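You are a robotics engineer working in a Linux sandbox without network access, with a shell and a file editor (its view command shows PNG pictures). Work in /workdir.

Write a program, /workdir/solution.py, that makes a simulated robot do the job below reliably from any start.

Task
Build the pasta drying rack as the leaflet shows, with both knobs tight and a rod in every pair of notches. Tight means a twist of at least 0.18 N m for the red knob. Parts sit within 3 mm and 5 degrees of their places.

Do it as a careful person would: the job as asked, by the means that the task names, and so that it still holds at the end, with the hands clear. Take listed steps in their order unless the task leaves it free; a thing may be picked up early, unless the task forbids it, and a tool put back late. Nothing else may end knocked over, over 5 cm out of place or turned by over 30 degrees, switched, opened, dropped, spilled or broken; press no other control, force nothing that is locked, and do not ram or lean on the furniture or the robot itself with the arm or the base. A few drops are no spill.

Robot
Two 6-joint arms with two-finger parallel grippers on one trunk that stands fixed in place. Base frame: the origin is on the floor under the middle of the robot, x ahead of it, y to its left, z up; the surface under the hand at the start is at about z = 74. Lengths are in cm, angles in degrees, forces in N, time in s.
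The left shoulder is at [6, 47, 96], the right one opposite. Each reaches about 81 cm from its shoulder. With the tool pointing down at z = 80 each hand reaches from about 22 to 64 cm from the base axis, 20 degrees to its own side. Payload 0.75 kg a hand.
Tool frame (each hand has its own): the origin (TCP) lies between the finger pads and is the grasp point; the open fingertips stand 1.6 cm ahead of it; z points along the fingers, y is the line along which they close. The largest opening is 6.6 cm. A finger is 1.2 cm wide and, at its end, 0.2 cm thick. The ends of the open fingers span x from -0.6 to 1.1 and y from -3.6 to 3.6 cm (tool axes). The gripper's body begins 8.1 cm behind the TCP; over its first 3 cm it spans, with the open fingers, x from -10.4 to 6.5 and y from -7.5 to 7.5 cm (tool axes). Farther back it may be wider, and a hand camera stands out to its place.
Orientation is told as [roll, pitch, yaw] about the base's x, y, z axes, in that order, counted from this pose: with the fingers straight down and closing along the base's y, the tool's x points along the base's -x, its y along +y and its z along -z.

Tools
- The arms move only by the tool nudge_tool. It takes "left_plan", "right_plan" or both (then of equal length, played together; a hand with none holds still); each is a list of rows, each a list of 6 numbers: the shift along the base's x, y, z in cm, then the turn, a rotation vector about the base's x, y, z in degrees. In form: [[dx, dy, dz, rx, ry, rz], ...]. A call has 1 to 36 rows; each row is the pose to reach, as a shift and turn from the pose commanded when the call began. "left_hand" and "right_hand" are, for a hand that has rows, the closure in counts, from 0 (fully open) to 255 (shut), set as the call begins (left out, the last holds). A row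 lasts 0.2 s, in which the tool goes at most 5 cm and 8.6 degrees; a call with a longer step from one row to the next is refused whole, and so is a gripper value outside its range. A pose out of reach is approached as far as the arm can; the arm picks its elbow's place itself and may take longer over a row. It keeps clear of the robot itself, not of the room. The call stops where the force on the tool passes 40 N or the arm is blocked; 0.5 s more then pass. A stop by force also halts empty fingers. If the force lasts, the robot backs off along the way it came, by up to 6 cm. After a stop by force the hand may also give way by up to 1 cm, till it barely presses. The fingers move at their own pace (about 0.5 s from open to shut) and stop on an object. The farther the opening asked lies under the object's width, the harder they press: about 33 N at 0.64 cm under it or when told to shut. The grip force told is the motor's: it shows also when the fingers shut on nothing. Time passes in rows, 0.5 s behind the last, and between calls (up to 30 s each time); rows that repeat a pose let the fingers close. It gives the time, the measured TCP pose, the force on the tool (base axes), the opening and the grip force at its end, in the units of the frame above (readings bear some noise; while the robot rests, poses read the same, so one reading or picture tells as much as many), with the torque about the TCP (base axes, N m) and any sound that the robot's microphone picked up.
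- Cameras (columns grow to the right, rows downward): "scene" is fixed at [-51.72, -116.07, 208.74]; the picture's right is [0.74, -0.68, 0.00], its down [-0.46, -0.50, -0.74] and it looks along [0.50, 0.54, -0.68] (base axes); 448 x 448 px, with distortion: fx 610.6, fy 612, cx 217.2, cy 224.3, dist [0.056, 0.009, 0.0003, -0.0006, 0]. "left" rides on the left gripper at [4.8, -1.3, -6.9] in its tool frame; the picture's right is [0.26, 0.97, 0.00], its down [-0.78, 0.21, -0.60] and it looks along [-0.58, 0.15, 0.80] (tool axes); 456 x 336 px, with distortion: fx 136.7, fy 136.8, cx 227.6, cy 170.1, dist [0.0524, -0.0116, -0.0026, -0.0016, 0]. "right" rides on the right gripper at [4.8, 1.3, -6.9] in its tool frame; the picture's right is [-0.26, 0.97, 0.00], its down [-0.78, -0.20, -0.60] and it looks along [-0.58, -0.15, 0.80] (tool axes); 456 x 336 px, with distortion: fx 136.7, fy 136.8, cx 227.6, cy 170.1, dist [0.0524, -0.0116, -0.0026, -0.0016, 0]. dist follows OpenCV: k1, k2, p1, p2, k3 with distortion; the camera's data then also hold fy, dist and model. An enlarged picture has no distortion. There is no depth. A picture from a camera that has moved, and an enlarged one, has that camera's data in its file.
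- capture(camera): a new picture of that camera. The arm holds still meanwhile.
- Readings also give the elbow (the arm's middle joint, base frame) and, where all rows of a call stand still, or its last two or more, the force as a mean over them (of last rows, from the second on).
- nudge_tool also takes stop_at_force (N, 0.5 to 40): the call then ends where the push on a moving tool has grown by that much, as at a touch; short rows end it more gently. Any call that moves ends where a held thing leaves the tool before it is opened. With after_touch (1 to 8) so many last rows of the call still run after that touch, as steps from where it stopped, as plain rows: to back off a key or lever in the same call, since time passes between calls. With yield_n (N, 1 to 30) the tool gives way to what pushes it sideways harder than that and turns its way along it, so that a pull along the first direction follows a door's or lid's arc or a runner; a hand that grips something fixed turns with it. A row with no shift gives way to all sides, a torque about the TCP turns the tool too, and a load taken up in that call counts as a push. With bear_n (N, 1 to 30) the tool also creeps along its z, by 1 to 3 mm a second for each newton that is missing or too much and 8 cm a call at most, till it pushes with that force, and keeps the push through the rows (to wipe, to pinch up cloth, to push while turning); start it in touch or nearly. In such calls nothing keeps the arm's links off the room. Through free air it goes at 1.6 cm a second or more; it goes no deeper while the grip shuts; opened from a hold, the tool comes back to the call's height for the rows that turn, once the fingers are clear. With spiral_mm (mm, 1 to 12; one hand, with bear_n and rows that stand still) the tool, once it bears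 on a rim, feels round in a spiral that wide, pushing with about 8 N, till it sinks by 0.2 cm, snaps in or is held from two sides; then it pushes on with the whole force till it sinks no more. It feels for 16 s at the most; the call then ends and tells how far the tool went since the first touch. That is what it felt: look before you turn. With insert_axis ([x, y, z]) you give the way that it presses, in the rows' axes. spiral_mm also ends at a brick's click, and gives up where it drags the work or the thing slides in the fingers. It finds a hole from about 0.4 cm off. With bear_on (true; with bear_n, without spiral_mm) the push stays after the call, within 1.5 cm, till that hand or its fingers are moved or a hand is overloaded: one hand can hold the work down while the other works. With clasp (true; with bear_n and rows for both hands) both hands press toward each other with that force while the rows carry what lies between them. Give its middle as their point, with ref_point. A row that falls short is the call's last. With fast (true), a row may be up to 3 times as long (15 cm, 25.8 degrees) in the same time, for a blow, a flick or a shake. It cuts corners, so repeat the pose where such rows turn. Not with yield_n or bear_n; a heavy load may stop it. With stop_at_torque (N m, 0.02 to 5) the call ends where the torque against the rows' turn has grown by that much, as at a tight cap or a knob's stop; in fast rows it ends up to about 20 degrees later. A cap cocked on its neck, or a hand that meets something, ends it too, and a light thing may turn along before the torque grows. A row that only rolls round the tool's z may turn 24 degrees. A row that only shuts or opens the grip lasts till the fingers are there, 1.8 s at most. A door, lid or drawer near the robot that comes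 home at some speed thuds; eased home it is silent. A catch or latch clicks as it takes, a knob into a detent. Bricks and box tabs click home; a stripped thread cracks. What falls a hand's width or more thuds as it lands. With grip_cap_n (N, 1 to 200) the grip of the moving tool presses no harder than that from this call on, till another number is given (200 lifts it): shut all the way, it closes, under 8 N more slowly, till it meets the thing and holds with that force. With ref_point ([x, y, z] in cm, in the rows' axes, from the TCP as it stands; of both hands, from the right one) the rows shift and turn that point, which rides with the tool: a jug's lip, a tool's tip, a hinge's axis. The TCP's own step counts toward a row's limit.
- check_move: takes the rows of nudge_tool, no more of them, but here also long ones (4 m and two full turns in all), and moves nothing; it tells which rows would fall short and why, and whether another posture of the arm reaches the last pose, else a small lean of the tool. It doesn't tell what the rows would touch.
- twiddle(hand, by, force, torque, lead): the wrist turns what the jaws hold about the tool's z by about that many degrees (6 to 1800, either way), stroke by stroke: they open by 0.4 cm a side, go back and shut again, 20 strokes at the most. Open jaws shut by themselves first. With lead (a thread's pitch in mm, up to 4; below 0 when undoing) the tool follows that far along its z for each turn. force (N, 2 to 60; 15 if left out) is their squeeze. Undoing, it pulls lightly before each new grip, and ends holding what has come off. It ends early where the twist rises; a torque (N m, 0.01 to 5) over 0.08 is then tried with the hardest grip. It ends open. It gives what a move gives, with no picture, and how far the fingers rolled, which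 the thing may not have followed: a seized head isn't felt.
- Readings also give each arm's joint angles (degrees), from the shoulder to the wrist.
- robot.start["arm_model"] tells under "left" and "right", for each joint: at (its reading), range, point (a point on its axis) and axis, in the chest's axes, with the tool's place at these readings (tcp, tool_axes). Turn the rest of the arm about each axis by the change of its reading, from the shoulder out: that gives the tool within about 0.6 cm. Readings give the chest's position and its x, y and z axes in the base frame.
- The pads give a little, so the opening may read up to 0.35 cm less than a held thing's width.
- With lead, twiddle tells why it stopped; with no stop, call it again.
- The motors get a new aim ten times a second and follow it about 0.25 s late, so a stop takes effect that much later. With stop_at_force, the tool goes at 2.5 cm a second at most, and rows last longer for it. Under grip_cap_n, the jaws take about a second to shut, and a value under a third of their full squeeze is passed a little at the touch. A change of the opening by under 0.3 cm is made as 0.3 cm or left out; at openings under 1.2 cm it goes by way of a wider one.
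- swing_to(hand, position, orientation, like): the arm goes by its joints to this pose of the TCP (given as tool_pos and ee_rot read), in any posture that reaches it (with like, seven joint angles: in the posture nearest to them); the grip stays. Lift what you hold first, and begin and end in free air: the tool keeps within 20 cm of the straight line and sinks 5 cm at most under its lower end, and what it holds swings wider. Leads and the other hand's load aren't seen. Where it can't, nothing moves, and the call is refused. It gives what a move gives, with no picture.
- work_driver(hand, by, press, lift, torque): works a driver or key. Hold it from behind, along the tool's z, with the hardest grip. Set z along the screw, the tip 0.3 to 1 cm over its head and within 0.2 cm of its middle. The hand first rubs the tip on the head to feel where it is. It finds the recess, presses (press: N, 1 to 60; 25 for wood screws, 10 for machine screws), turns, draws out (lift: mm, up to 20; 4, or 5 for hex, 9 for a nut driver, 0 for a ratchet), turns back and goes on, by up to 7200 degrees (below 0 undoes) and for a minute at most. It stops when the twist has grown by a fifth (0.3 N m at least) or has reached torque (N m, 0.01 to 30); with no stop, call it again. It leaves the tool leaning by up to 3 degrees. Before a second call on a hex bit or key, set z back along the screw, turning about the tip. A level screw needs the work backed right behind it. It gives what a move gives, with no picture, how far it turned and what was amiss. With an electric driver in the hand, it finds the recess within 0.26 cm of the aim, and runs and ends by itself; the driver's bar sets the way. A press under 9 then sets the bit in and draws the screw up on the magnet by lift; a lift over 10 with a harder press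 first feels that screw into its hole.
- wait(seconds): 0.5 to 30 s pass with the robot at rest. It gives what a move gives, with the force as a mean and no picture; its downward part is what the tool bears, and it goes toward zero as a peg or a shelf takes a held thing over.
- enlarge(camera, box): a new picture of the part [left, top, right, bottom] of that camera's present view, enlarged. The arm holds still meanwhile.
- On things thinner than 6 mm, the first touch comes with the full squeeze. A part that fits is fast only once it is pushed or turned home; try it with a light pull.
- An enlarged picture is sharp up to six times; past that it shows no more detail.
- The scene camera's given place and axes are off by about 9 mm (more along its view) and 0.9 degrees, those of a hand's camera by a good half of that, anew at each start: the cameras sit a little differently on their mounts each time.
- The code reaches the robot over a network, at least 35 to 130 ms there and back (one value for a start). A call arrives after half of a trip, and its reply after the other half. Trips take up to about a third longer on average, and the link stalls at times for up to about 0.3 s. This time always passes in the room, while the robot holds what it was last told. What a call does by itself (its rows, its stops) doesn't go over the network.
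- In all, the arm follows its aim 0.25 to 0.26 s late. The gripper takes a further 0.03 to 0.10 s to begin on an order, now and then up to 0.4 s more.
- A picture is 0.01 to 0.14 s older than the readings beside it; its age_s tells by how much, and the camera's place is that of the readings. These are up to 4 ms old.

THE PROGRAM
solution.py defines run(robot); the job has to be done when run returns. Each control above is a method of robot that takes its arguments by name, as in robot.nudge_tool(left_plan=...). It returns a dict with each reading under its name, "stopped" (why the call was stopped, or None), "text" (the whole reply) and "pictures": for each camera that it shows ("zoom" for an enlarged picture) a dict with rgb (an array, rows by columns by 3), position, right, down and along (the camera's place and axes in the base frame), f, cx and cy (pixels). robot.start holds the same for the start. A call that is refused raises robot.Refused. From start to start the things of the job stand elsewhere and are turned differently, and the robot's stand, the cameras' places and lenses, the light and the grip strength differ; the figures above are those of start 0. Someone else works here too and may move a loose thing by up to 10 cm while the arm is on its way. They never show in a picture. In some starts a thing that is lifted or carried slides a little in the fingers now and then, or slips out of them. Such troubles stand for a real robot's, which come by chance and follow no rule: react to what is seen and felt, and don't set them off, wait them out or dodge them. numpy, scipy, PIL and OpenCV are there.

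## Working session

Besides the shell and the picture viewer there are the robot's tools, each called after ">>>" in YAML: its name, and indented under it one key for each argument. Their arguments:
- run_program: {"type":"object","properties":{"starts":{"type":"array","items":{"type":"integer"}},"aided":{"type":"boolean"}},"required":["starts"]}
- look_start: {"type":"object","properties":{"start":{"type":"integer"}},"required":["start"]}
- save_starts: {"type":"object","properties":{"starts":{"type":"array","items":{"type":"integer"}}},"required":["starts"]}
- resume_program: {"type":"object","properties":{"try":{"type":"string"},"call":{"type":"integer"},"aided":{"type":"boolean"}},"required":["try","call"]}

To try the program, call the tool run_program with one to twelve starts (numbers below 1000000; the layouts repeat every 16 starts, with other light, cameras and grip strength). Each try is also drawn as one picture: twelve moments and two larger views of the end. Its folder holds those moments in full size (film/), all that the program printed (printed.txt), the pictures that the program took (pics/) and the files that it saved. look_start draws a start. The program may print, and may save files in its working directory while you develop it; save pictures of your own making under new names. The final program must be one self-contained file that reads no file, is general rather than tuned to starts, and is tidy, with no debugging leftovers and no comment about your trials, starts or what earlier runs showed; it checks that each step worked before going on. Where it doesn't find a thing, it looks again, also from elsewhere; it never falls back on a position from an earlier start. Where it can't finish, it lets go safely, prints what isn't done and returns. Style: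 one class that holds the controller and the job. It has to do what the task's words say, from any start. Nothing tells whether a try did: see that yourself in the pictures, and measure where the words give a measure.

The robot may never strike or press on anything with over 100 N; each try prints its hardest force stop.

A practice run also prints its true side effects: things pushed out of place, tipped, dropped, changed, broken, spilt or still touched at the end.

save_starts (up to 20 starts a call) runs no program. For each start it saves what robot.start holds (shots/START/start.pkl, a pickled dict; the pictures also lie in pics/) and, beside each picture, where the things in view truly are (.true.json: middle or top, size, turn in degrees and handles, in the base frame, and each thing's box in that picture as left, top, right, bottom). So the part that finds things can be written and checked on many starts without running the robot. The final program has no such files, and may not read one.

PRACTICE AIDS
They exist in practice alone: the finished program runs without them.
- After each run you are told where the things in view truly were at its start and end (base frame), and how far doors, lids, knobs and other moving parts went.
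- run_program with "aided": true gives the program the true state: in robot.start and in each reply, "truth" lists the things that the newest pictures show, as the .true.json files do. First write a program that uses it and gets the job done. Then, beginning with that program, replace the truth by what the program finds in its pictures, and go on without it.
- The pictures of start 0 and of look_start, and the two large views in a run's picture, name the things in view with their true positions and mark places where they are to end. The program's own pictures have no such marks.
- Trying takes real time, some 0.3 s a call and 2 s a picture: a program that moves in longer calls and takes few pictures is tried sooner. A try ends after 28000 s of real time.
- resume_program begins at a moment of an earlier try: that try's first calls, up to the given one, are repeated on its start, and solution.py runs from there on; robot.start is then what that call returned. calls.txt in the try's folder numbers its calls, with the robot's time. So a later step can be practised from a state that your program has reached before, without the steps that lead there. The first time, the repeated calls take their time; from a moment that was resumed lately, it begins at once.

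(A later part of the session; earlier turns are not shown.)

```bash
cd /workdir; cat src/k_job.py
```

```text
    # ------------------------------------------------------------------ fitting the parts

    def target(self, seat):
        """Where a seat truly is, by the measured poses of the parts that it rests on."""
        poses = [self.where(on.part) @ invert(on.pose) @ seat.pose for on in seat.on]
        if len(poses) == 1:
            return poses[0]
        a, b = (poses[0] @ shift(z=SOCKET_X))[:3, 3], (poses[1] @ shift(z=-SOCKET_X))[:3, 3]
        pose = advance(poses[0], np.r_[(a + b) / 2 - poses[0][:3, 3], np.cross(poses[0][:3, 2], (a - b) / np.linalg.norm(a - b))])
        return pose @ shift(z=(invert(pose) @ self.where(self.base) @ seat.pose)[2, 3] / 2)

    def misfit(self, seat):
        """How far a seat's part is from its place."""
        marks = np.array(FITTING[seat.kind].marks)
        return np.linalg.norm(carry(self.where(seat.part), marks) - carry(self.target(seat), marks), axis=1).max()

    def look_at_rack(self, view):
        """Measures the rack's frame in a picture. Tells for each of its parts whether it showed."""
        moves = [(self.base, (0.04, 0.04, 0.003), (0.03, 0.03, 0.15), None)]
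        for seat in self.seats[:5]:
            if seat.part:
                moves.append((seat.part, 0.005, (0.1, 0.1, 0.3) if seat.kind == "upright" else 0.05, self.where(seat.part)))
        return {move[0].name: seen for move, seen in zip(moves, self.follow(view, moves))}

    def look_at_seat(self, seat):
        """Measures the held part and what it is to rest on, in one picture."""
        seen = self.look_at_rack(self.in_hand(self.right))
        if True not in seen.values() or all(seen[on.part.name] is False for on in seat.on):
            raise RuntimeError(f"{seat.on[0].part.name} is not where it was")
        if not self.holds_well(self.right):
            raise RuntimeError(f"{self.right.load.name} has slid in the fingers")

    def hover(self, seat, height, offset=(0, 0, 0)):
        """The tool's pose with the held part some height over its seat."""
        return shift(z=height) @ self.target(seat) @ invert(self.right.load.pose) @ shift(*offset)

    def height(self, seat):
        """How high the held part is over its seat."""
        return gap(self.hover(seat, 0), self.where(self.right))[2]

    def push(self, arm, point, force):
        """Presses down with a force at a point of the tool, then eases off."""
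        aim = arm.aim
        lead = self.give(arm, arm.joints, point, (0, 0, -force))
        if force and self.play(arm, [aim + lead * share for share in (0.33, 0.67, 1, 1)]):
            self.play(arm, [aim])

    def line_up(self, seat):
        """Brings the held part just over its seat. Returns its leading point, in the tool's frame."""
        arm, way = self.right, FITTING[seat.kind]
        tip = carry(arm.load.pose, np.array([way.tip]))[0]
        self.settle(arm, self.hover(seat, way.entry + 0.8), tip, (0.15, 0.15, 0.3), way.degrees, 2)
        self.look_at_seat(seat)
        self.settle(arm, self.hover(seat, way.entry + 0.35), tip, (way.play, way.play, 0.22), way.degrees, 5)
        return tip

    def lower_into(self, seat):
        """Lowers the held part into its seat. Tells whether it went all the way down."""
        arm, way, tip = self.right, FITTING[seat.kind], self.line_up(seat)
        for height in (way.entry - 0.7, way.last)[way.entry < 1.5:]:
            self.glide(arm, self.hover(seat, height), 0.25, free=False)
            if self.height(seat) > height + 0.3 and not way.force:
                self.glide(arm, self.hover(seat, height - 0.15), 0.25, free=False)
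            if self.height(seat) > height + 0.4:
                self.push(arm, tip, way.force / 2)
            if self.height(seat) > height + 0.4:
                return False
        self.push(arm, tip, way.force)
        return True

    def start_thread(self, seat):
        """Sets the held knob on its stud and turns it a little. Tells whether a light pull lifts the bearer along."""
        arm, knob, bearer = self.right, self.right.load, seat.on[0].part
        self.line_up(seat)
        self.raise_by(arm, 0.3 - self.height(seat), 0.15, free=False)
        self.roll(arm, np.degrees(arm.aim[5]) + 69, 23)
        rolled = turn("z", gap(self.where(knob), self.target(seat))[5])
        self.reframe(knob, rolled)
        for _ in range(3):
            if self.height(seat) < STUD + 0.35:
                self.glide(arm, self.hover(seat, STUD + 0.6), 0.3)
        view = self.photograph(arm)
        self.track(view, knob, (0.05, 0.006, 0.05), (0.3, 0.7, 0.12), self.where(arm))
        known, lying, fits = self.cov.copy(), bearer.pose, []
        lift = self.where(bearer)[:3, :3].T @ gap(self.hover(seat, CAUGHT), self.where(arm))[:3]
        self.loosen(bearer, (0.1, 0.1, 0.15), 1)
        for bearer.pose in (lying @ shift(*lift), lying):
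            fits += filter(None, [self.sight(view, bearer)])
        self.cov, fit = known, max(fits, key=lambda each: each.quality + each.weakest, default=None)
        if fit and (invert(fit.pose) @ self.relation(knob, arm.camera)[0])[2, 3] > BEARER_TOP + STUD + 0.1:
            self.reframe(knob, invert(rolled))
            return False
        self.glide(arm, self.hover(seat, CAUGHT - 0.15), 0.3, free=False)
        self.push(arm, (0, 0, 0), FITTING["knob"].force)
        return True

    def fit_part(self, seat):
        """Puts the part in the right hand into its seat."""
        arm, part, way = self.right, self.right.load, FITTING[seat.kind]
        cost, joints, symmetry = self.placings(arm, seat.kind, self.target(seat), invert(part.pose)[None], self.obstacles())
        if not np.isfinite(cost[0]):
            raise RuntimeError(f"{part.name} can't be fitted as it is held")
        self.reframe(part, invert(symmetry[0]))
        self.withdraw(self.left)
        self.travel(arm, joints[0])
        for _ in range(4):
            views = [self.hover(seat, way.entry + 1.2, np.multiply(way.view, (1, side, 1))) for side in (1, -1)]
            self.glide(arm, min(views, key=lambda pose: np.linalg.norm(pose[:3, 3] - SHOULDER["right"])))
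            self.look_at_seat(seat)
            if self.start_thread(seat) if seat.kind == "knob" else self.lower_into(seat):
                break
            self.raise_by(arm, way.entry + 1)
        else:
            raise RuntimeError(f"{part.name} does not go in")
        support = seat.on[0].part
        self.put(part, support, invert(self.where(support)) @ self.target(seat) @ shift(z=CAUGHT * (seat.kind == "knob")), 0.15, 1)
        seat.part, part.seat, arm.load = part, seat, None

    def regrip(self, seat):
        """Winds the open hand back round a knob and grips it again. Returns how high the knob stands over its bearer."""
        arm, knob = self.right, seat.part
        self.set_fingers(arm, 4.0)
        self.roll(arm, -STROKE, 23)
        view = self.photograph(arm)
        self.look_at_rack(view)
        if not self.track(view, knob, (0.01, 0.01, 0.08), 0.1) or np.linalg.norm(gap(self.target(seat), self.where(knob))[:2]) > 0.35:
            raise RuntimeError(f"{knob.name} is not on its stud")
        self.reframe(knob, turn("z", gap(self.where(knob), self.where(arm) @ TOOL_DOWN)[5]))
        self.settle(arm, self.where(knob) @ shift(z=1.95) @ TOOL_DOWN, (0, 0, 1), (0.1, 0.1, 0.25), 1.2, 3)
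        self.set_fingers(arm, 0)
        return gap(self.target(seat), self.where(knob))[2]

    def wring(self, friction):
        """Turns a gripped knob on by degrees while the twist rises. Returns the highest twist felt beyond the friction."""
        arm, twists = self.right, [0, 0]
        while len(twists) < 14 and twists[-1] < TWIST_AIM:
            self.roll(arm, np.degrees(arm.aim[5]) + 3, 3)
            twists.append(arm.twist - friction)
            if max(twists[:-2]) > max(TWIST_ENOUGH, *np.subtract(twists[-2:], 0.01)):
                break
        return max(twists)

    def tighten(self, seat):
        """Screws a knob down stroke by stroke, until the wrist feels the twist asked for."""
        arm, down, frictions, twists = self.right, False, [0.05], []
        if arm.gripping:
            self.roll(arm, STROKE, 23, stop_at_torque=0.12)
        else:
            joints = self.placings(arm, "knob", self.target(seat), self.grasps["knob"].poses[:1], self.obstacles(seat.part))[1]
            self.travel(arm, joints[0], 4.0)
        for _ in range(16):
            height = self.regrip(seat)
            if down and height < 0.25:
                twists.append(self.wring(np.median(frictions).clip(0, 0.15)))
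                if twists[-1] > TWIST_ENOUGH or sum(twist > TWIST_ASKED for twist in twists) > 2:
                    return
                if twists[-1] > 0.1:
                    continue
            down = not self.roll(arm, STROKE, 23 if height > 0.15 else 12, stop_at_torque=0.12) or height < 0.12
            frictions += [arm.twist] * (height > 0.15 and not down)
        raise RuntimeError(f"{seat.part.name} does not get tight")

    def fill(self, seat):
        """Fetches the handiest part of a seat's kind, fits it, lets go and sees that it sits."""
        def effort(part):
            self.level(part)
            if part.parent in self.arms or self.middle(part)[2] > TABLE_Z + 3:
                return -1 - (part.parent in self.arms)
            return min(self.pickings(arm, part.kind, self.where(part), self.obstacles(part)).min() for arm in self.arms)

        if not seat.part:
            loose = [part for part in self.parts if part.kind == seat.kind and not part.seat and not part.lost]
            if not loose:
                raise RuntimeError(f"no loose {seat.kind} is in sight")
            part = min(loose, key=effort)
            self.fetch(part, self.wanted(seat, self.target(seat), self.obstacles(part)), self.where(self.base))
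            self.fit_part(seat)
        if seat.kind == "knob":
            self.tighten(seat)
        seat.done = True
        if self.right.gripping:
            self.release(self.right)
            view = self.photograph(self.right)
            self.look_at_rack(view)
            if self.track(view, seat.part, 0.05, 0.3) is False or self.misfit(seat) > MISFIT:
                raise RuntimeError(f"{seat.part.name} seems not to sit")

    def inspect(self):
        """Looks the rack over from above, and empties the seats whose parts are gone or don't sit."""
        filled = [seat for seat in self.seats if seat.part]
        top = self.where(self.base) @ shift(z=BASE_TOP + (POST_LENGTH + 2) * (len(filled) > 1))
        looks = []
        for x, yaw in ((SOCKET_X - 2, 60), (2 - SOCKET_X, -60)):
            view = self.look_over((top @ shift(x))[:3, 3], 10, yaw)
            looks.append(self.look_at_rack(view))
            looks[-1].update({seat.part.name: self.track(view, seat.part, 0.04, 0.2) for seat in filled if seat.kind in ("knob", "rod")})
        if not any(True in look.values() for look in looks):
            self.base.lost = True
            return
        for seat in filled[::-1]:
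            part, seen = seat.part, [look[seat.part.name] for look in looks]
            gone = False in seen and True not in seen
            fast = seat.kind == "knob" and seat.done or any(on is seat for other in self.seats if other.part for on in other.on)
            if not fast and (gone or self.misfit(seat) > MISFIT + STUD * (seat.kind == "knob")):
                self.attach(part, None)
                seat.part, seat.done, part.seat, part.lost, part.fallen = None, False, None, gone, gone

    # ------------------------------------------------------------------ the job

    def recover(self):
        """After a setback: frees the hands, looks the rack over and searches the table for what is missing."""
        for arm in self.arms:
            if arm.gripping and not arm.load:
                self.release(arm)
        for arm in self.arms:
            if arm.load and self.stalls > 1:
                self.lay_aside(arm, self.where(self.base))
        moved = self.base.lost
        if not moved:
            self.inspect()
        if any(part.lost for part in self.parts):
            for arm in self.arms:
                self.withdraw(arm)
            moved = self.base.lost
            self.take_stock(self.survey(offset=(0, 0, 4, -3)[self.stalls % 4]))
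        if self.base.lost:
            raise RuntimeError("the base is not in sight")
        if moved:
            self.inspect()
        for part in self.parts:
            if part.fallen and not part.lost and part.parent is None and part.kind in TUMBLED:
                self.identify(part, part.spot, [self.look_over(self.middle(part), 7)])

    def assemble(self):
        """Does what is left of the leaflet's steps, and checks the whole."""
        if not self.seats[1].part:
            self.prepare_site()
        for seat in self.seats:
            if not seat.done:
                self.fill(seat)
        self.inspect()
        if self.base.lost or not all(seat.done for seat in self.seats):
            raise RuntimeError("a part has left its seat")

    def attempt(self, *steps):
        """Runs steps until one meets a setback. Tells whether all went through."""
        try:
            for step in steps:
                step()
            return True
        except (RuntimeError, ValueError, self.robot.Refused) as setback:
            print(f"Setback: {setback}")
            return False

    def clear_hands(self):
        for arm in self.arms:
            if arm.load:
                self.attempt(lambda: self.lay_aside(arm, self.where(self.base)))
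            if arm.gripping and not arm.load:
                self.release(arm)
        for arm in self.arms:
            self.attempt(lambda: self.withdraw(arm))

    def build(self):
        for arm in self.arms:
            self.anchor(arm)
        self.attempt(lambda: self.take_stock(self.survey()))
        furthest, steps = 0, [self.recover] * any(part.lost for part in self.parts) + [self.assemble]
        while self.stalls < 8 and not self.attempt(*steps):
            done, steps = sum(seat.done for seat in self.seats), [self.recover, self.assemble]
            self.stalls, furthest = 1 + self.stalls * (done <= furthest), max(done, furthest)
        self.clear_hands()
        missing = [seat.kind for seat in self.seats if not seat.done]
        print(f"Not done: {', '.join(missing)}" if missing else "The rack is built.")


def run(robot):
    RackBuilder(robot).build()
```

```bash
cd /workdir; cat src/e_state.py src/f_motion.py
```

```text
    # ------------------------------------------------------------------ what is known: the Kalman filter

    def add(self, name, kind):
        """A thing with six unknowns: an arm's joint offsets, or else its pose on its parent."""
        size = len(self.cov)
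        self.cov = np.pad(self.cov, (0, 6))
        self.things.append(SimpleNamespace(name=name, kind=kind, shape=self.shapes.get(kind), parent=None, pose=np.eye(4),
                                           slot=slice(size, size + 6), seat=None, lost=kind in self.shapes, fallen=False, spot=None))
        return self.things[-1]

    def where(self, thing, view=None):
        """Pose in the base frame, now or when a picture was taken."""
        if thing is None:
            return np.eye(4)
        if thing.kind == "arm":
            return self.forward(thing.name, (view.joints[thing.name] if view else thing.joints) + thing.bias)
        return self.where(thing.parent, view) @ thing.pose

    def middle(self, part):
        return carry(self.where(part), (part.shape.low + part.shape.high)[None] / 2)[0]

    def relation(self, thing, frame, view=None):
        """Pose of a thing in another's frame, and its derivative by all unknowns."""
        pose, slope = self.where(thing, view), np.zeros((6, len(self.cov)))
        for link, sign in ((thing, 1), (frame, -1)):
            while link:
                if link.kind == "arm":
                    joints = (view.joints[link.name] if view else link.joints) + link.bias
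                    slope[:, link.slot] += sign * self.joint_twists(link.name, joints, pose)
                else:
                    slope[:, link.slot] += sign * adjoint(invert(pose) @ self.where(link, view))
                link = link.parent
        return invert(self.where(frame, view)) @ pose, slope

    def doubt(self, thing, frame, point):
        """Standard deviations, along the base's axes, of a point of a thing as seen from a frame."""
        pose = self.where(thing)
        slope = (adjoint(invert(shift(*point)) @ pose) @ self.relation(thing, frame)[1])[:3]
        return np.sqrt(np.diag(slope @ self.cov @ slope.T))

    def loosen(self, thing, shifts, degrees, frame=None):
        """Allows for a thing having moved, along and about the axes of a frame (or the base's, at its middle)."""
        pose = self.where(thing)
        if frame is None:
            frame = shift(*self.middle(thing)) if thing.shape else pose
        lever = adjoint(invert(pose) @ frame)
        self.cov[thing.slot, thing.slot] += lever @ variance(shifts, degrees) @ lever.T

    def put(self, thing, parent, pose, shifts, degrees):
        """Forgets what was known of a thing's pose and starts from a new one."""
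        thing.parent, thing.pose, thing.lost = parent, pose, False
        self.cov[thing.slot] = self.cov[:, thing.slot] = 0
        self.loosen(thing, shifts, degrees)

    def attach(self, thing, parent):
        """From now on the thing rides on another parent; None is the table."""
        change = np.eye(len(self.cov))
        thing.pose, change[thing.slot] = self.relation(thing, parent)
        thing.parent, self.cov = parent, change @ self.cov @ change.T

    def correct(self, thing, frame, seen, information, gradient=0, view=None):
        """Iterated Kalman update from a measured pose of a thing in another's frame."""
        applied = np.zeros(len(self.cov))
        for _ in range(2):
            pose, slope = self.relation(thing, frame, view)
            spread = self.cov @ slope.T
            gain = spread @ np.linalg.inv(np.eye(6) + information @ slope @ spread)
            step = gain @ (information @ (to_twist(invert(pose) @ seen) + slope @ applied) + gradient) - applied
            applied += step
            for each in self.things:
                if each.kind == "arm":
                    each.bias = each.bias + step[each.slot]
                else:
                    each.pose = each.pose @ to_pose(step[each.slot])
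        self.cov = self.cov - gain @ information @ spread.T
        self.cov = (self.cov + self.cov.T) / 2

    # ------------------------------------------------------------------ looking

    def photograph(self, arm, points=None):
        """An enlarged picture of the given points, or else of all that lies ahead of the fingers."""
        low, high = np.array([78, 0]), np.array([378, 220])
        if points is not None:
            pixels = self.project(arm.lens, carry(invert(self.where(arm.camera)), points))
            low, high = np.clip([pixels.min(0) - 8, pixels.max(0) + 8], 0, PICTURE)
        size = np.clip(((high - low) / PICTURE).max(), 1 / 5, 1) * PICTURE
        corner = np.clip((low + high - size) / 2, 0, PICTURE - size)
        picture = self.call("enlarge", camera=arm.name, box=[int(v) for v in (*corner, *(corner + size))])["pictures"]["zoom"]
        image = cv2.GaussianBlur(picture["rgb"].astype(np.float32), (0, 0), 0.6)
        colours = image[::3, ::3].reshape(-1, 3) + 4
        colours = colours[(colours[:, 0] < 0.86 * colours[:, 1]) & (colours[:, 2] < 0.97 * colours[:, 1])]
        if len(colours) > 2000:
            arm.green = (*np.median(np.log(colours[:, [0, 2]] / colours[:, [1]]), 0), np.median(colours.mean(1)))
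        return SimpleNamespace(arm=arm, image=image, green=arm.green, focal=picture["f"], size=np.array(image.shape[1::-1]),
                               centre=np.array([picture["cx"], picture["cy"]]),
                               joints={each.name: each.joints for each in self.arms})

    def scene(self, view, things):
        """Shapes of things with their poses in a picture's camera."""
        back = invert(self.where(view.arm.camera, view))
        return [(thing.shape, back @ self.where(thing, view)) for thing in things if thing.shape and not thing.lost]

    def sight(self, view, thing):
        """Fits a thing in a picture near where it is expected; None if it doesn't show there."""
        guess, slope = self.relation(thing, view.arm.camera, view)
        own = adjoint(shift(*(thing.shape.low + thing.shape.high) / 2))
        noise = own @ variance(0.012, 0.08) @ own.T
        if view.arm not in (thing, thing.parent):
            lever = adjoint(invert(guess) @ invert(view.arm.camera.pose))
            noise += lever @ variance(0.025, 0.08) @ lever.T
        others = self.scene(view, [each for each in self.things if each is not thing])
        fit = self.fit(view, thing.shape, guess, slope @ self.cov @ slope.T + 4 * noise, others)
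        if fit:
            damping = np.linalg.inv(np.eye(6) + fit.information @ noise)
            fit.information, fit.gradient = damping @ fit.information, damping @ fit.gradient
        return fit

    def measure(self, view, thing):
        """Updates a thing's pose from a picture. Tells whether it was there, or None if it was out of sight."""
        return self.accept(view, thing, self.sight(view, thing))

    def accept(self, view, thing, fit):
        if fit and fit.quality > 0.42:
            self.correct(thing, view.arm.camera, fit.pose, fit.information, fit.gradient, view)
        return fit and fit.quality > 0.42

    def follow(self, view, moves):
        """Measures things that may have moved by about so much, or now and then by much more. `moves` are for `loosen`."""
        known, best = self.cov, None
        for scale in (1, 5, 15):
            self.cov = known.copy()
            for thing, shifts, degrees, frame in moves:
                self.loosen(thing, np.multiply(shifts, scale), np.multiply(degrees, scale), frame)
            fits = [self.sight(view, move[0]) for move in moves]
            ratings = [fit.quality + 0.5 * min(fit.weakest, 0.5) for fit in fits if fit]
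            rating = sum(ratings) - 0.05 * np.log(scale) * len(ratings) ** 0.5
            if best is None or rating > best[0]:
                best = rating, fits, self.cov
            if min(ratings, default=1) > 0.92:
                break
        self.cov = best[2]
        return [self.accept(view, moves[0][0], best[1][0])] + [self.measure(view, move[0]) for move in moves[1:]]

    def track(self, view, thing, shifts, degrees, frame=None):
        return self.follow(view, [(thing, shifts, degrees, frame)])[0]
    # ------------------------------------------------------------------ driving the arms

    def call(self, tool, **arguments):
        reply = getattr(self.robot, tool)(**arguments)
        if "time" in reply:
            self.note(reply)
        return reply

    def note(self, reply):
        """Takes in the readings; the coarse joint angles are refined by the tool's pose."""
        weights = np.diag([100, 100, 100, 700, 700, 700.0]) ** 2
        for arm in self.arms:
            rotation = Rotation.from_euler("xyz", reply[f"{arm.name}_ee_rot"], degrees=True).as_rotvec()
            pose = to_pose(np.r_[reply[f"{arm.name}_tool_pos"], rotation]) @ TOOL_DOWN
            joints = np.radians(np.delete(reply[f"{arm.name}_joint angles"], 2)) * JOINT_SIGNS[arm.name]
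            slope = self.joint_twists(arm.name, joints, pose)
            miss = to_twist(invert(self.forward(arm.name, joints)) @ pose)
            arm.joints = joints + np.linalg.solve(slope.T @ weights @ slope + 1e6 * np.eye(6), slope.T @ weights @ miss)
            arm.opening, arm.twist = reply[f"{arm.name}_opening"], -pose[:3, 2] @ reply[f"{arm.name}_moment"]
            arm.shape, arm.gripping = self.finger_shape(arm.opening), reply[f"{arm.name}_grip_force"] > 5

    def give(self, arm, joints, point, force):
        """How far the aim of the soft joints must lead for the tool to push with a force at one of its points."""
        frame = shift(*carry(self.forward(arm.name, joints), np.array([point]))[0])
        return self.joint_twists(arm.name, joints, frame)[:3].T @ force / JOINT_STIFFNESS

    def sag(self, arm, joints):
        return self.give(arm, joints, (0, 0, -12), (0, 0, 10)) * (0, 1.08, 0.8, 0, 0, 0)

    def swing(self, arm, aim):
        """Goes to joint aims by the joints. Unlike rows this is absolute, and can pass a straight wrist."""
        pose = self.forward(arm.name, aim) @ TOOL_DOWN
        try:
            reply = self.call("swing_to", hand=arm.name, position=pose[:3, 3].tolist(),
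                              orientation=Rotation.from_matrix(pose[:3, :3]).as_euler("xyz", degrees=True).tolist(),
                              like=np.insert(np.degrees(aim) * JOINT_SIGNS[arm.name], 2, 0).tolist())
        except self.robot.Refused:
            return False
        arm.aim = arm.joints if reply["stopped"] else aim
        return not reply["stopped"]

    def anchor(self, arm):
        """Makes the motors' aim known again, where the arm stands."""
        arm.aim, arm.lag, arm.trim = arm.joints + self.sag(arm, arm.joints), np.zeros(6), np.zeros(6)
        self.swing(arm, arm.aim.clip(*JOINT_LIMITS))

    def send(self, arm, aims, **options):
        """Sends joint aims as rows. Tells whether all were played."""
        poses = [self.forward(arm.name, arm.aim)]
        for before, aim in zip([arm.aim, *aims], aims):
            step = gap(poses[-1], self.forward(arm.name, aim))
            limit = 8.2 if np.abs(aim - before)[:5].any() else 23.5
            count = int(max(np.linalg.norm(step[:3]) / 4.7, np.degrees(np.linalg.norm(step[3:])) / limit)) + 1
            poses += list(self.forward(arm.name, np.linspace(before, aim, count + 1)[1:]))
        for first in range(0, len(poses) - 1, 36):
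            rows = np.array([gap(poses[first], pose) for pose in poses[first + 1:first + 37]])
            rows[:, 3:] = np.degrees(rows[:, 3:])
            reply = self.call("nudge_tool", **{f"{arm.name}_plan": rows.round(4).tolist()}, **options)
            if reply["stopped"] or "out of reach" in reply["text"]:
                self.anchor(arm)
                return False
        arm.aim = aims[-1]
        return True

    def play(self, arm, aims, **options):
        """Plays joint aims, and minds the loads. Tells whether all were played."""
        bends = np.array([arm.aim, *aims])[:, 4]
        straight = np.flatnonzero((np.abs(bends[1:]) < 0.2) | (bends[1:] * bends[:-1] < 0))
        if len(straight) and np.abs(bends - bends[0]).max() > 0.2:
            first, last = straight[0], straight[np.argmax(np.diff(straight, append=999) > 1)] + 1
            last = min(last, len(aims) - 1)
            done = (self.send(arm, aims[:first] or [arm.aim], **options)
                    and (self.swing(arm, aims[last]) or self.send(arm, aims[first:last + 1]))
                    and (last + 1 == len(aims) or self.play(arm, aims[last + 1:])))
        else:
            done = self.send(arm, aims, **options)
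        for each in self.arms:
            if each.load and each.opening < 0.1:
                self.drop(each)
        return done

    def drop(self, arm):
        """Notes that a hand has lost its load."""
        part, arm.load = arm.load, None
        self.attach(part, None)
        part.lost = part.fallen = True
        raise RuntimeError(f"{part.name} slipped out of the {arm.name} hand")

    def drive(self, arm, path, pace=1.0, free=True, **options):
        """Follows true joint waypoints, leading each joint by its sag and stiction. `free` means out of touch."""
        path = np.vstack([arm.joints, np.array(path) - arm.bias])
        path = np.where(np.ptp(path, axis=0) < SMALLEST_STEP, arm.joints, path)
        path = np.vstack([path[:1]] + [np.linspace(a, b, 4)[1:] for a, b in zip(path, path[1:])])
        poses = self.forward(arm.name, path)
        effort = np.r_[0, np.cumsum(np.max([np.linalg.norm(np.diff(poses[:, :3, 3], axis=0), axis=1) / 4.2,
                                            np.linalg.norm(np.diff(poses[:, :3, :3], axis=0), axis=(1, 2)) / 0.19,
                                            np.abs(np.diff(path, axis=0)).max(1) / 0.17], 0) / pace + 1e-9)]
        steps = np.ones(int(effort[-1] + 1.6))
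        steps[-1] = 0.4
        marks = np.cumsum(steps) / steps.sum() * effort[-1]
        aims, before, arm.lag = [], arm.joints, np.zeros(6)
        for joints in np.column_stack([np.interp(marks, effort, column) for column in path.T]):
            arm.lag = np.where(np.abs(joints - before) > 0.0003, np.sign(joints - before) * JOINT_STICTION, arm.lag)
            aims.append(joints + self.sag(arm, joints) + arm.lag + arm.trim)
            before = joints
        arrived = self.play(arm, aims, **options)
        if arrived and free:
            arm.trim = np.clip(arm.trim + before - arm.joints, -0.035, 0.035)
        walk = np.abs(np.diff(path, axis=0)).sum(0).clip(0, 1)
        self.cov[arm.slot, arm.slot] += np.diag(walk * np.radians(0.03) ** 2)
        return arrived

    def glide(self, arm, goal, pace=0.5, **options):
        """Moves the tool along a straight line to a true pose."""
        start, path = self.where(arm), [arm.joints + arm.bias]
        step = gap(start, goal)
        for share in np.linspace(0, 1, 2 + int(np.linalg.norm(step[:3]) / 1.5 + 6 * np.linalg.norm(step[3:])))[1:]:
            pose, joints = advance(start, share * step), path[-1]
            for _ in range(3):
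                slope = self.joint_twists(arm.name, joints, pose) * [[1], [1], [1], [15], [15], [15]]
                miss = to_twist(invert(self.forward(arm.name, joints)) @ pose) * [1, 1, 1, 15, 15, 15]
                joints = joints + np.linalg.solve(slope.T @ slope + 2 * np.eye(6), slope.T @ miss)
            path.append(joints)
        return self.drive(arm, path[1:], pace, **options)

    def raise_by(self, arm, height, pace=0.5, **options):
        return self.glide(arm, shift(z=height) @ self.where(arm), pace, **options)

    def settle(self, arm, goal, point=FINGERTIP, tolerance=(0.08, 0.08, 0.25), degrees=0.7, tries=4):
        """Brings a point of the tool within tolerance of where a goal pose puts it; by the wrist alone if that will do."""
        lever, tolerance = shift(*point), np.r_[tolerance, np.full(3, np.radians(degrees))]
        for attempt in range(tries + 1):
            joints, now = arm.joints + arm.bias, self.where(arm) @ lever
            miss = gap(now, goal @ lever) / tolerance
            if np.abs(miss).max() < 1 or attempt == tries:
                return np.abs(miss).max() < 1
            slope = self.joint_twists(arm.name, joints, shift(*now[:3, 3]))[:, 3:] / tolerance[:, None]
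            step = np.linalg.lstsq(slope, miss, rcond=0.02)[0]
            fine = np.abs(miss - slope @ step).max() < 0.9
            if not (self.drive(arm, [joints + np.r_[0, 0, 0, step]]) if fine else self.glide(arm, goal, 0.4)):
                return False

    @staticmethod
    def resting(arm):
        """The present aim without the lead for stiction, under which the joints would creep on."""
        lag, arm.lag = arm.lag, np.zeros(6)
        return arm.aim - lag

    def roll(self, arm, degrees, pace, **options):
        """Turns the last joint to an angle, by `pace` degrees a row."""
        aim, rows = self.resting(arm), 1 + int(abs(np.degrees(arm.aim[5]) - degrees) / pace)
        return self.play(arm, list(np.linspace(aim, np.r_[aim[:5], np.radians(degrees)], rows + 1)[1:]), **options)

    @staticmethod
    def counts(opening):
        return int(np.clip(round((MAX_OPENING - opening) * 255 / MAX_OPENING), 0, 255))

    def set_fingers(self, arm, opening):
        """Opens the fingers to a width, or shuts them hard for 0."""
        self.play(arm, [self.resting(arm)], **{f"{arm.name}_hand": self.counts(opening)})
```

```bash
cd /workdir; cat src/h_survey.py src/j_site.py
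```

```text
    # ------------------------------------------------------------------ finding the parts

    def top_view(self, views):
        """The table from above: how much each cell looks like each material, and which cells were seen."""
        cells = np.stack([MAP_X, MAP_Y, np.full_like(MAP_X, TABLE_Z + 1.3)], -1)
        layers, total = np.zeros(MAP_X.shape + (7,), np.float32), np.full(MAP_X.shape, 1e-9, np.float32)
        for view in views:
            raised = [t for t in self.things if t.shape and (t.kind == "arm" or self.middle(t)[2] > TABLE_Z + 8)]
            rows, columns = np.mgrid[:view.size[1]:4, :view.size[0]:4]
            depth = self.cast(self.scene(view, raised), self.rays(view, np.c_[columns.ravel(), rows.ravel()]))[0]
            clear = cv2.erode((depth > 500).reshape(rows.shape).astype(np.float32), np.ones((5, 5)), borderValue=0)
            camera = self.where(view.arm.camera, view)
            pixels = self.project(view, carry(invert(camera), cells)).astype(np.float32)
            sight = cells - camera[:3, 3]
            weight = cv2.remap(clear, pixels / 4, None, cv2.INTER_LINEAR) * (sight[..., 2] ** 2 / (sight ** 2).sum(-1)) ** 6
            seen = weight > 1e-5
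            colours = cv2.remap(view.image, pixels, None, cv2.INTER_LINEAR)[seen]
            layers[seen] += weight[seen, None] * self.likeness(colours, view.green)
            total[seen] += weight[seen]
        return layers / total[..., None]

    @staticmethod
    def distances(mask):
        """How far each map cell lies from a mask."""
        return cv2.distanceTransform((~mask).astype(np.uint8), cv2.DIST_L2, 5) * CELL

    def grown(self, mask, distance):
        """A map mask grown by a distance, or shrunk by a negative one."""
        return self.distances(~mask) > -distance if distance < 0 else self.distances(mask) <= distance

    def covered(self, parts, margin):
        """The map cells that lie under parts."""
        return self.under([(part.kind, self.where(part)) for part in parts], margin)

    def under(self, hulls, margin):
        mask = np.zeros(MAP_X.shape, bool)
        for kind, pose in hulls:
            middle = carry(pose, np.mean(HULLS[kind][:2], 0)[None])[0]
            cells = np.stack([MAP_X, MAP_Y, np.full_like(MAP_X, middle[2])], -1)
            near = np.hypot(MAP_X - middle[0], MAP_Y - middle[1]) < 17 + margin
            mask[near] |= self.to_hull(kind, pose, cells[near]) <= margin
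        return mask

    def map_table(self, layers):
        """Maps the table top and the leaflet that stands on it."""
        green = self.grown(self.grown(layers[..., GREEN] > 0.6, -1), 1)
        labels, sizes = cv2.connectedComponentsWithStats(self.grown(green, 1.5).astype(np.uint8))[1:3]
        outline = cv2.convexHull(cv2.findNonZero((green & (labels == 1 + sizes[1:, 4].argmax())).astype(np.uint8)))
        table = cv2.fillConvexPoly(np.zeros(MAP_X.shape, np.uint8), outline, 1).astype(bool)
        foreign = cv2.blur(layers[..., GREEN], (9, 9)) < 0.3
        leaflet = self.grown(self.grown(foreign & (MAP_X > 45) & self.grown(table, 3), -8), 9.5)
        self.table, self.to_leaflet = table & ~leaflet, self.distances(leaflet)

    def map_rest(self, layers):
        """Maps the walnut rest that the rods lie on."""
        found = [part for part in self.parts if not part.lost and part.parent not in self.arms]
        known = self.covered([part for part in found if part.kind != "rod"], 1.5)
        near = self.covered([part for part in found if part.kind == "rod" and not part.seat], 7) | (self.to_rest < 1)
        rest = (layers[..., WALNUT] > 0.5) & self.grown(self.table, -2) & near & ~known
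        self.to_rest = self.distances(self.grown(self.grown(rest, 1.2), -1.2))

    @staticmethod
    def spots(layer, half_length, half_width):
        """Yields the poses at which a rectangle stands out in a map layer, best first."""
        size = int((half_length + 2.5) / CELL)
        x, y = np.mgrid[-size:size + 1, -size:size + 1] * CELL
        angles = np.radians(np.arange(0, 180, 2.5 if half_width < 1 else 5 if half_length > half_width else 180))
        scores = []
        for angle in angles:
            edge = np.maximum(np.abs(x * np.cos(angle) + y * np.sin(angle)) - half_length,
                              np.abs(y * np.cos(angle) - x * np.sin(angle)) - half_width)
            inside, ring = ramp(edge, 0.15, -0.15), ramp(edge, 0.15, 0.5) * ramp(edge, 1.6, 1.3)
            scores.append(cv2.filter2D(layer, -1, inside / inside.sum() - 0.8 * ring / ring.sum(), borderType=cv2.BORDER_CONSTANT))
        angle, score = angles[np.argmax(scores, 0)], np.max(scores, 0)
        while score.max() > 0.22:
            cell = np.unravel_index(score.argmax(), score.shape)
            pose = shift(MAP_X[cell], MAP_Y[cell], TABLE_Z) @ turn("z", angle[cell])
            yield pose
            along, across = np.abs(np.stack([MAP_X - MAP_X[cell], MAP_Y - MAP_Y[cell]], -1) @ pose[:2, :2]).transpose(2, 0, 1)
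            score[(along < half_length + 2) & (across < half_width + 1.2)] = 0

    def recognise(self, part, poses, views, shifts, degrees, parent=None):
        """Takes the one of several poses that fits the pictures best. Tells whether any fits."""
        ratings = []
        for pose in poses:
            self.put(part, parent, pose, shifts, degrees)
            fits = [fit for fit in (self.sight(view, part) for view in views) if fit]
            ratings.append(sum((0.6 * fit.quality + 0.4 * fit.weakest) * fit.count for fit in fits) / (10 + sum(fit.count for fit in fits)))
        self.put(part, parent, poses[int(np.argmax(ratings))], shifts, degrees)
        return max(ratings) > 0.33 and any([self.measure(view, part) for view in views])

    def nearest_views(self, views, point, count):
        """The pictures that show a point best."""
        def badness(view):
            camera = self.where(view.arm.camera, view)
            pixel = self.project(view, carry(invert(camera), point[None]))[0]
            outside = (np.abs(pixel / view.size - (0.5, 0.35)) - (0.35, 0.25)).clip(0).sum()
            return np.linalg.norm(point - camera[:3, 3]) + 100 * outside
        return sorted(views, key=badness)[:count]

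    def identify(self, part, spot, views):
        """Finds out how a part lies at a spot of the table, or leaves it lost as it was."""
        pose, ways = part.pose, LYING[part.kind][3] + TUMBLED.get(part.kind, []) * part.fallen
        if part.kind == "rod" or part.fallen:
            spread = (0.7, 0.7, 0.6), (2, 2, 10) if part.kind == "knob" else 2
        else:
            spread = (1.0, 1.0, 0.01), (0.03, 0.03, 3)
        if not self.recognise(part, [spot @ way for way in ways], views, *spread):
            part.pose, part.lost = pose, True
        part.spot = spot

    def detect(self, kind, views, layers):
        """Looks for the lost parts of a kind in the top view."""
        material, half_length, half_width, _ = LYING[kind]
        missing = [part for part in self.parts if part.lost and part.kind == kind]
        if not missing:
            return
        others = [part for part in self.parts if not part.lost and self.middle(part)[2] < TABLE_Z + 8]
        layer = layers[..., material] + layers[..., STEEL] * (kind == "base" and self.seats[0].done)
        layer *= self.grown(self.table, -1) * ~self.covered([part for part in others if LYING[part.kind][0] == material], 0.5)
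        if kind == "bearer":
            layer *= (self.to_rest > 1) * ~self.covered([part for part in others if part.kind == "rod"], 0.5)
        for _, spot in zip(range(len(missing) + 3), self.spots(layer, half_length, half_width)):
            spot = spot @ spin("z", 180 * (spot[:2, 0] @ missing[0].pose[:2, 0] < 0))
            self.identify(missing[0], spot, self.nearest_views(views, spot[:3, 3], 3))
            missing = [part for part in missing if part.lost]
            if not missing:
                break

    def look_over(self, point, distance, yaw=0, arms=None):
        """A picture of the surroundings of a point, from a free place above it."""
        yaws, lean, back = np.mgrid[-90:91:30, 0:61:15, 0:13:4].reshape(3, -1)
        for arm in arms or self.arms:
            heading = np.degrees(np.arctan2(*(point - SHOULDER[arm.name])[1::-1]))
            poses = upright_tool(*point, heading + yaws, lean) @ shift(-3, 0, -distance - back)
            joints, cost = self.rate(arm, [poses, poses @ shift(z=3)], MAX_OPENING, self.obstacles(), True)
            if np.isfinite(cost).any():
                self.withdraw(self.other(arm))
                best = np.argmin(cost + lean / 20 + back / 4 + np.abs(yaws - yaw) / 45)
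                self.travel(arm, joints[0, best], None if arm.load else MAX_OPENING)
                return self.photograph(arm)
        raise RuntimeError("no hand can look there")

    def survey(self, offset=0.0):
        """Pictures of the whole table, each arm over its own half."""
        views = []
        for arm, ys in ((self.left, (12, 40)), (self.right, (-58, -33, -9))):
            stops = [(x, y) for i, y in enumerate(ys) for x in ((29, 44), (44, 29))[i % 2]]
            for x, y in stops if arm is self.left else stops[::-1]:
                self.go(arm, upright_tool(x - offset, y + offset, 104, lean=x - 31), None if arm.load else MAX_OPENING)
                views.append(self.photograph(arm))
                if not arm.load:
                    self.measure(views[-1], arm)
        return views

    def take_stock(self, views):
        """Checks the loose parts against the pictures of a survey, and finds those that are lost."""
        if self.table is None:
            self.map_table(self.top_view(views))
            self.detect("base", views, self.top_view(views))
            for view in views if not self.base.lost else []:
                self.measure(view, self.base)
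            self.map_table(self.top_view(views))
        for part in self.parts[1:]:
            if not part.lost and not part.seat and part.parent not in self.arms:
                near = self.nearest_views(views, self.middle(part), 2)
                seen = [self.track(view, part, (0.1, 0.1, 0.002), (0.03, 0.03, 0.5)) for view in near]
                part.lost = False in seen and True not in seen
        layers = self.top_view(views)
        for kind in ("base", "upright", "rod", "tray", "knob", "bearer"):
            self.detect(kind, views, layers)
        self.map_rest(self.top_view(views))
    # ------------------------------------------------------------------ the rack's site

    def rack_seats(self):
        """The places of the parts on the base, in the leaflet's order, and the seats that each rests on."""
        def seat(kind, pose, *on):
            return SimpleNamespace(kind=kind, pose=pose, on=on or [ground], part=None, done=False)

        ground, top = SimpleNamespace(pose=np.eye(4), part=self.base), BASE_TOP + POST_LENGTH
        uprights = [seat("upright", shift(x, 0, BASE_TOP)) for x in (SOCKET_X, -SOCKET_X)]
        bearers = [seat("bearer", post.pose @ shift(z=POST_LENGTH) @ spin("z", 90), post) for post in uprights]
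        knobs = [seat("knob", bearer.pose @ shift(z=BEARER_TOP), bearer) for bearer in bearers]
        rods = [seat("rod", shift(0, side * y, top + NOTCH_FLOOR + ROD_RADIUS) @ spin("y", 90), *bearers)
                for y in NOTCHES[::-1] for side in (1, -1)]  # side by side in turn, or their weight would tilt the uprights
        return [seat("tray", shift(z=BASE_TOP)), *uprights, *bearers, *knobs, *rods]

    def rack_obstacles(self, site, kind):
        """The base at a site, and what stands on it by the time that a kind is fetched. Bearers count as walls."""
        order = list(PART_COUNTS)
        return [("base", site)] + [(seat.kind, shift(z=z) @ site @ seat.pose) for seat in self.seats
                                   if order.index(seat.kind) <= order.index(kind) and seat.kind != "rod"
                                   for z in ((-10, -5, 0, 6) if seat.kind == "bearer" else (0,))]

    def wanted(self, seat, target, obstacles):
        """What each grasp costs for fitting a part at a seat; inf if it won't do."""
        grasps = self.grasps[seat.kind]
        cost = np.full(len(grasps.cost), np.inf)
        cost[grasps.final] = self.placings(self.right, seat.kind, target, grasps.poses[grasps.final], obstacles)[0]
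        return cost + grasps.cost

    def site_cost(self, site):
        """How awkward it is for the right arm to build the rack with the base at a site."""
        hulls = [("base", site)] + [(seat.kind, site @ seat.pose) for seat in self.seats]
        return sum(self.wanted(seat, hulls[i + 1][1], hulls[:min(i + 1, 8)]).min()
                   for i, seat in enumerate(self.seats) if seat.kind != "rod" or abs(seat.pose[1, 3]) > 11)

    @staticmethod
    def between(start, sites, shares):
        """Poses on the table at shares of the way from a start to one or more sites."""
        shares = np.reshape(shares, (-1,) + (1,) * (sites.ndim - 2))
        x, y = [start[i, 3] + shares * (sites[..., i, 3] - start[i, 3]) for i in (0, 1)]
        angle = np.arctan2(sites[..., :2, 0] @ start[:2, 1], sites[..., :2, 0] @ start[:2, 0])
        return shift(x, y, TABLE_Z) @ turn("z", np.arctan2(start[1, 0], start[0, 0]) + shares * angle)

    def in_the_way(self, sites):
        """The loose parts, and for each of them the sites that the base can't slide to past it."""
        rim = np.array([(x, y, 1) for x in np.linspace(-14, 14, 13) for y in np.linspace(-6.5, 6.5, 6)])
        points = carry(self.between(self.where(self.base), sites, np.linspace(0, 1, 9)), rim)
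        loose = [part for part in self.parts[1:] if not part.lost and not part.seat and part.parent not in self.arms]
        gaps = [self.to_hull(part.kind, self.where(part), points) for part in loose]
        gaps = np.array(gaps + [self.lookup(layer, points) for layer in (self.to_rest, self.to_leaflet, self.distances(~self.table))]).min(-1)
        blocked = (gaps.min(1) < np.minimum(gaps[:, 0] - 0.4, 2)) | (gaps[:, -1] < 2.5)
        return loose, blocked[:-3], blocked[-3:].any(0)

    def to_park(self, site):
        """The parts that lie in the base's way, or that could not be taken once the rack stands at a site."""
        loose, blocked, _ = self.in_the_way(site[None])
        return [part for part, blocks in zip(loose, blocked[:, 0]) if blocks or part.kind != "rod" and not np.isfinite(
            self.pickings(self.right, part.kind, self.where(part), self.rack_obstacles(site, part.kind))).any()]

    def choose_site(self):
        """A place for the base where the right hand can stand straight over both studs."""
        start = self.where(self.base)
        x, y, angle = np.mgrid[26:54:2, -56:0:2, -60:61:12].reshape(3, -1)
        sites = shift(x, y, TABLE_Z) @ turn("z", np.arctan2(start[1, 0], start[0, 0]) + np.radians(angle))
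        sockets = carry(sites, np.array([(SOCKET_X, 0, 0), (-SOCKET_X, 0, 0)]))
        distance = np.linalg.norm((sockets - SHOULDER["right"])[..., :2], axis=-1)
        keep = (distance.max(1) < 51.5) & (distance.min(1) > 28)
        sites, effort = sites[keep], (np.hypot(x - start[0, 3], y - start[1, 3]) / 8 + np.abs(angle) / 25)[keep]
        loose, blocked, barred = self.in_the_way(sites)
        rough = effort + np.array([2.5 + 10 * (part.kind == "rod") for part in loose]) @ blocked + 1000 * barred
        for _ in range(12):
            choices = []
            while len(choices) < 5 and rough.min() < 1000:
                site, cost = sites[rough.argmin()], rough.min() - 2.5 * blocked[:, rough.argmin()].sum()
                rough[np.linalg.norm((sites - site) * (10, 10, 10, 1), axis=(1, 2)) < 3.2] = 1000
                choices.append((cost + self.site_cost(site) + 2.5 * len(self.to_park(site)), site))
            for cost, site in sorted(choices, key=lambda choice: choice[0]):
                if cost < np.inf and self.can_clear(site):
                    return site
        raise RuntimeError("there is no room for the rack within reach")

    def can_clear(self, site):
        """Reserves the base's way to a site, and tries out in thought whether all parts in it can be laid aside."""
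        self.reserved = self.under([("base", pose) for pose in self.between(self.where(self.base), site, np.linspace(0, 1, 9))], 0.5)
        parts = self.to_park(site)
        poses = [part.pose for part in parts]
        try:
            for part in parts:
                arm, index = self.parking_grasp(part)
                place = self.parking_place(arm, part, self.grasps[part.kind].poses[index], site)
                if not place:
                    return False
                part.pose = place[0]
            return True
        finally:
            for part, pose in zip(parts, poses):
                part.pose = pose

    def parking_grasp(self, part):
        costs = np.array([self.pickings(arm, part.kind, self.where(part), self.obstacles(part)) for arm in self.arms])
        hand, index = np.unravel_index(np.argmin(costs + [[0], [20]]), costs.shape)
        return self.arms[hand], index

    def park(self, part, site):
        arm, index = self.parking_grasp(part)
        self.pick(arm, part, index)
        self.lay_aside(arm, site)

    def slide_base(self, site):
        """Pinches a rail or a socket's wall and slides the base toward a site, as far as one grasp allows."""
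        base, start, obstacles = self.base, self.where(self.base), self.obstacles(self.base)
        for share in (1, 0.7, 0.4):
            way = self.between(start, site, np.linspace(0, share, 4))
            costs = np.array([np.max([self.pickings(arm, "base", pose, obstacles) for pose in way], 0) for arm in self.arms])
            if np.isfinite(costs).any():
                break
        else:
            raise RuntimeError("the base is out of reach")
        hand, index = np.unravel_index(costs.argmin(), costs.shape)
        arm = self.arms[hand]
        self.withdraw(self.other(arm))
        self.close_on(arm, base, index)
        level, way = self.where(arm), gap(start, way[-1])
        count = int(max(np.linalg.norm(way[:2]) / 4, abs(way[5]) / 0.18)) + 1

        def flat(pose, step):
            return advance(pose, step * (1, 1, 0, 0, 0, 1))

        for goal in self.between(start, site, share * np.r_[np.linspace(0, 1, count + 1)[1:], 1]):
            before = flat(level, gap(level, self.where(arm)))
            self.glide(arm, flat(base.pose, gap(base.pose, goal)) @ invert(base.pose) @ before, 0.35, free=False)
            base.pose = flat(level, gap(level, self.where(arm))) @ invert(before) @ base.pose
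            self.loosen(base, (0.2, 0.2, 0.02), (0.1, 0.1, 5), shift(*before[:3, 3]))
            if arm.opening < 0.25 or not self.measure(self.photograph(arm), base):
                break
        self.glide(arm, self.where(arm), free=False)
        self.release(arm)
        self.put(base, None, self.between(base.pose, base.pose, 0)[0], (0.8, 0.8, 0.01), (0.03, 0.03, 3))
        if not self.measure(self.look_over(self.middle(base), 20, arms=[arm]), base):
            self.mislay(base, "is not where it was slid")

    def prepare_site(self):
        """Step 1: clears a site in the right arm's reach and slides the base there."""
        for _ in range(4):
            here = self.where(self.base)
            if self.site_cost(here) < SITE_LIMIT and not self.to_park(here):
                self.reserved = self.covered([self.base], 0.5)
                return
            for arm in self.arms:
                if arm.load:
                    self.lay_aside(arm, here)
            site = here if self.site_cost(here) < SITE_LIMIT and self.can_clear(here) else self.choose_site()
            for part in self.to_park(site):
                self.park(part, site)
            if site is not here:
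                self.slide_base(site)
        raise RuntimeError("the base could not be brought within reach")
```

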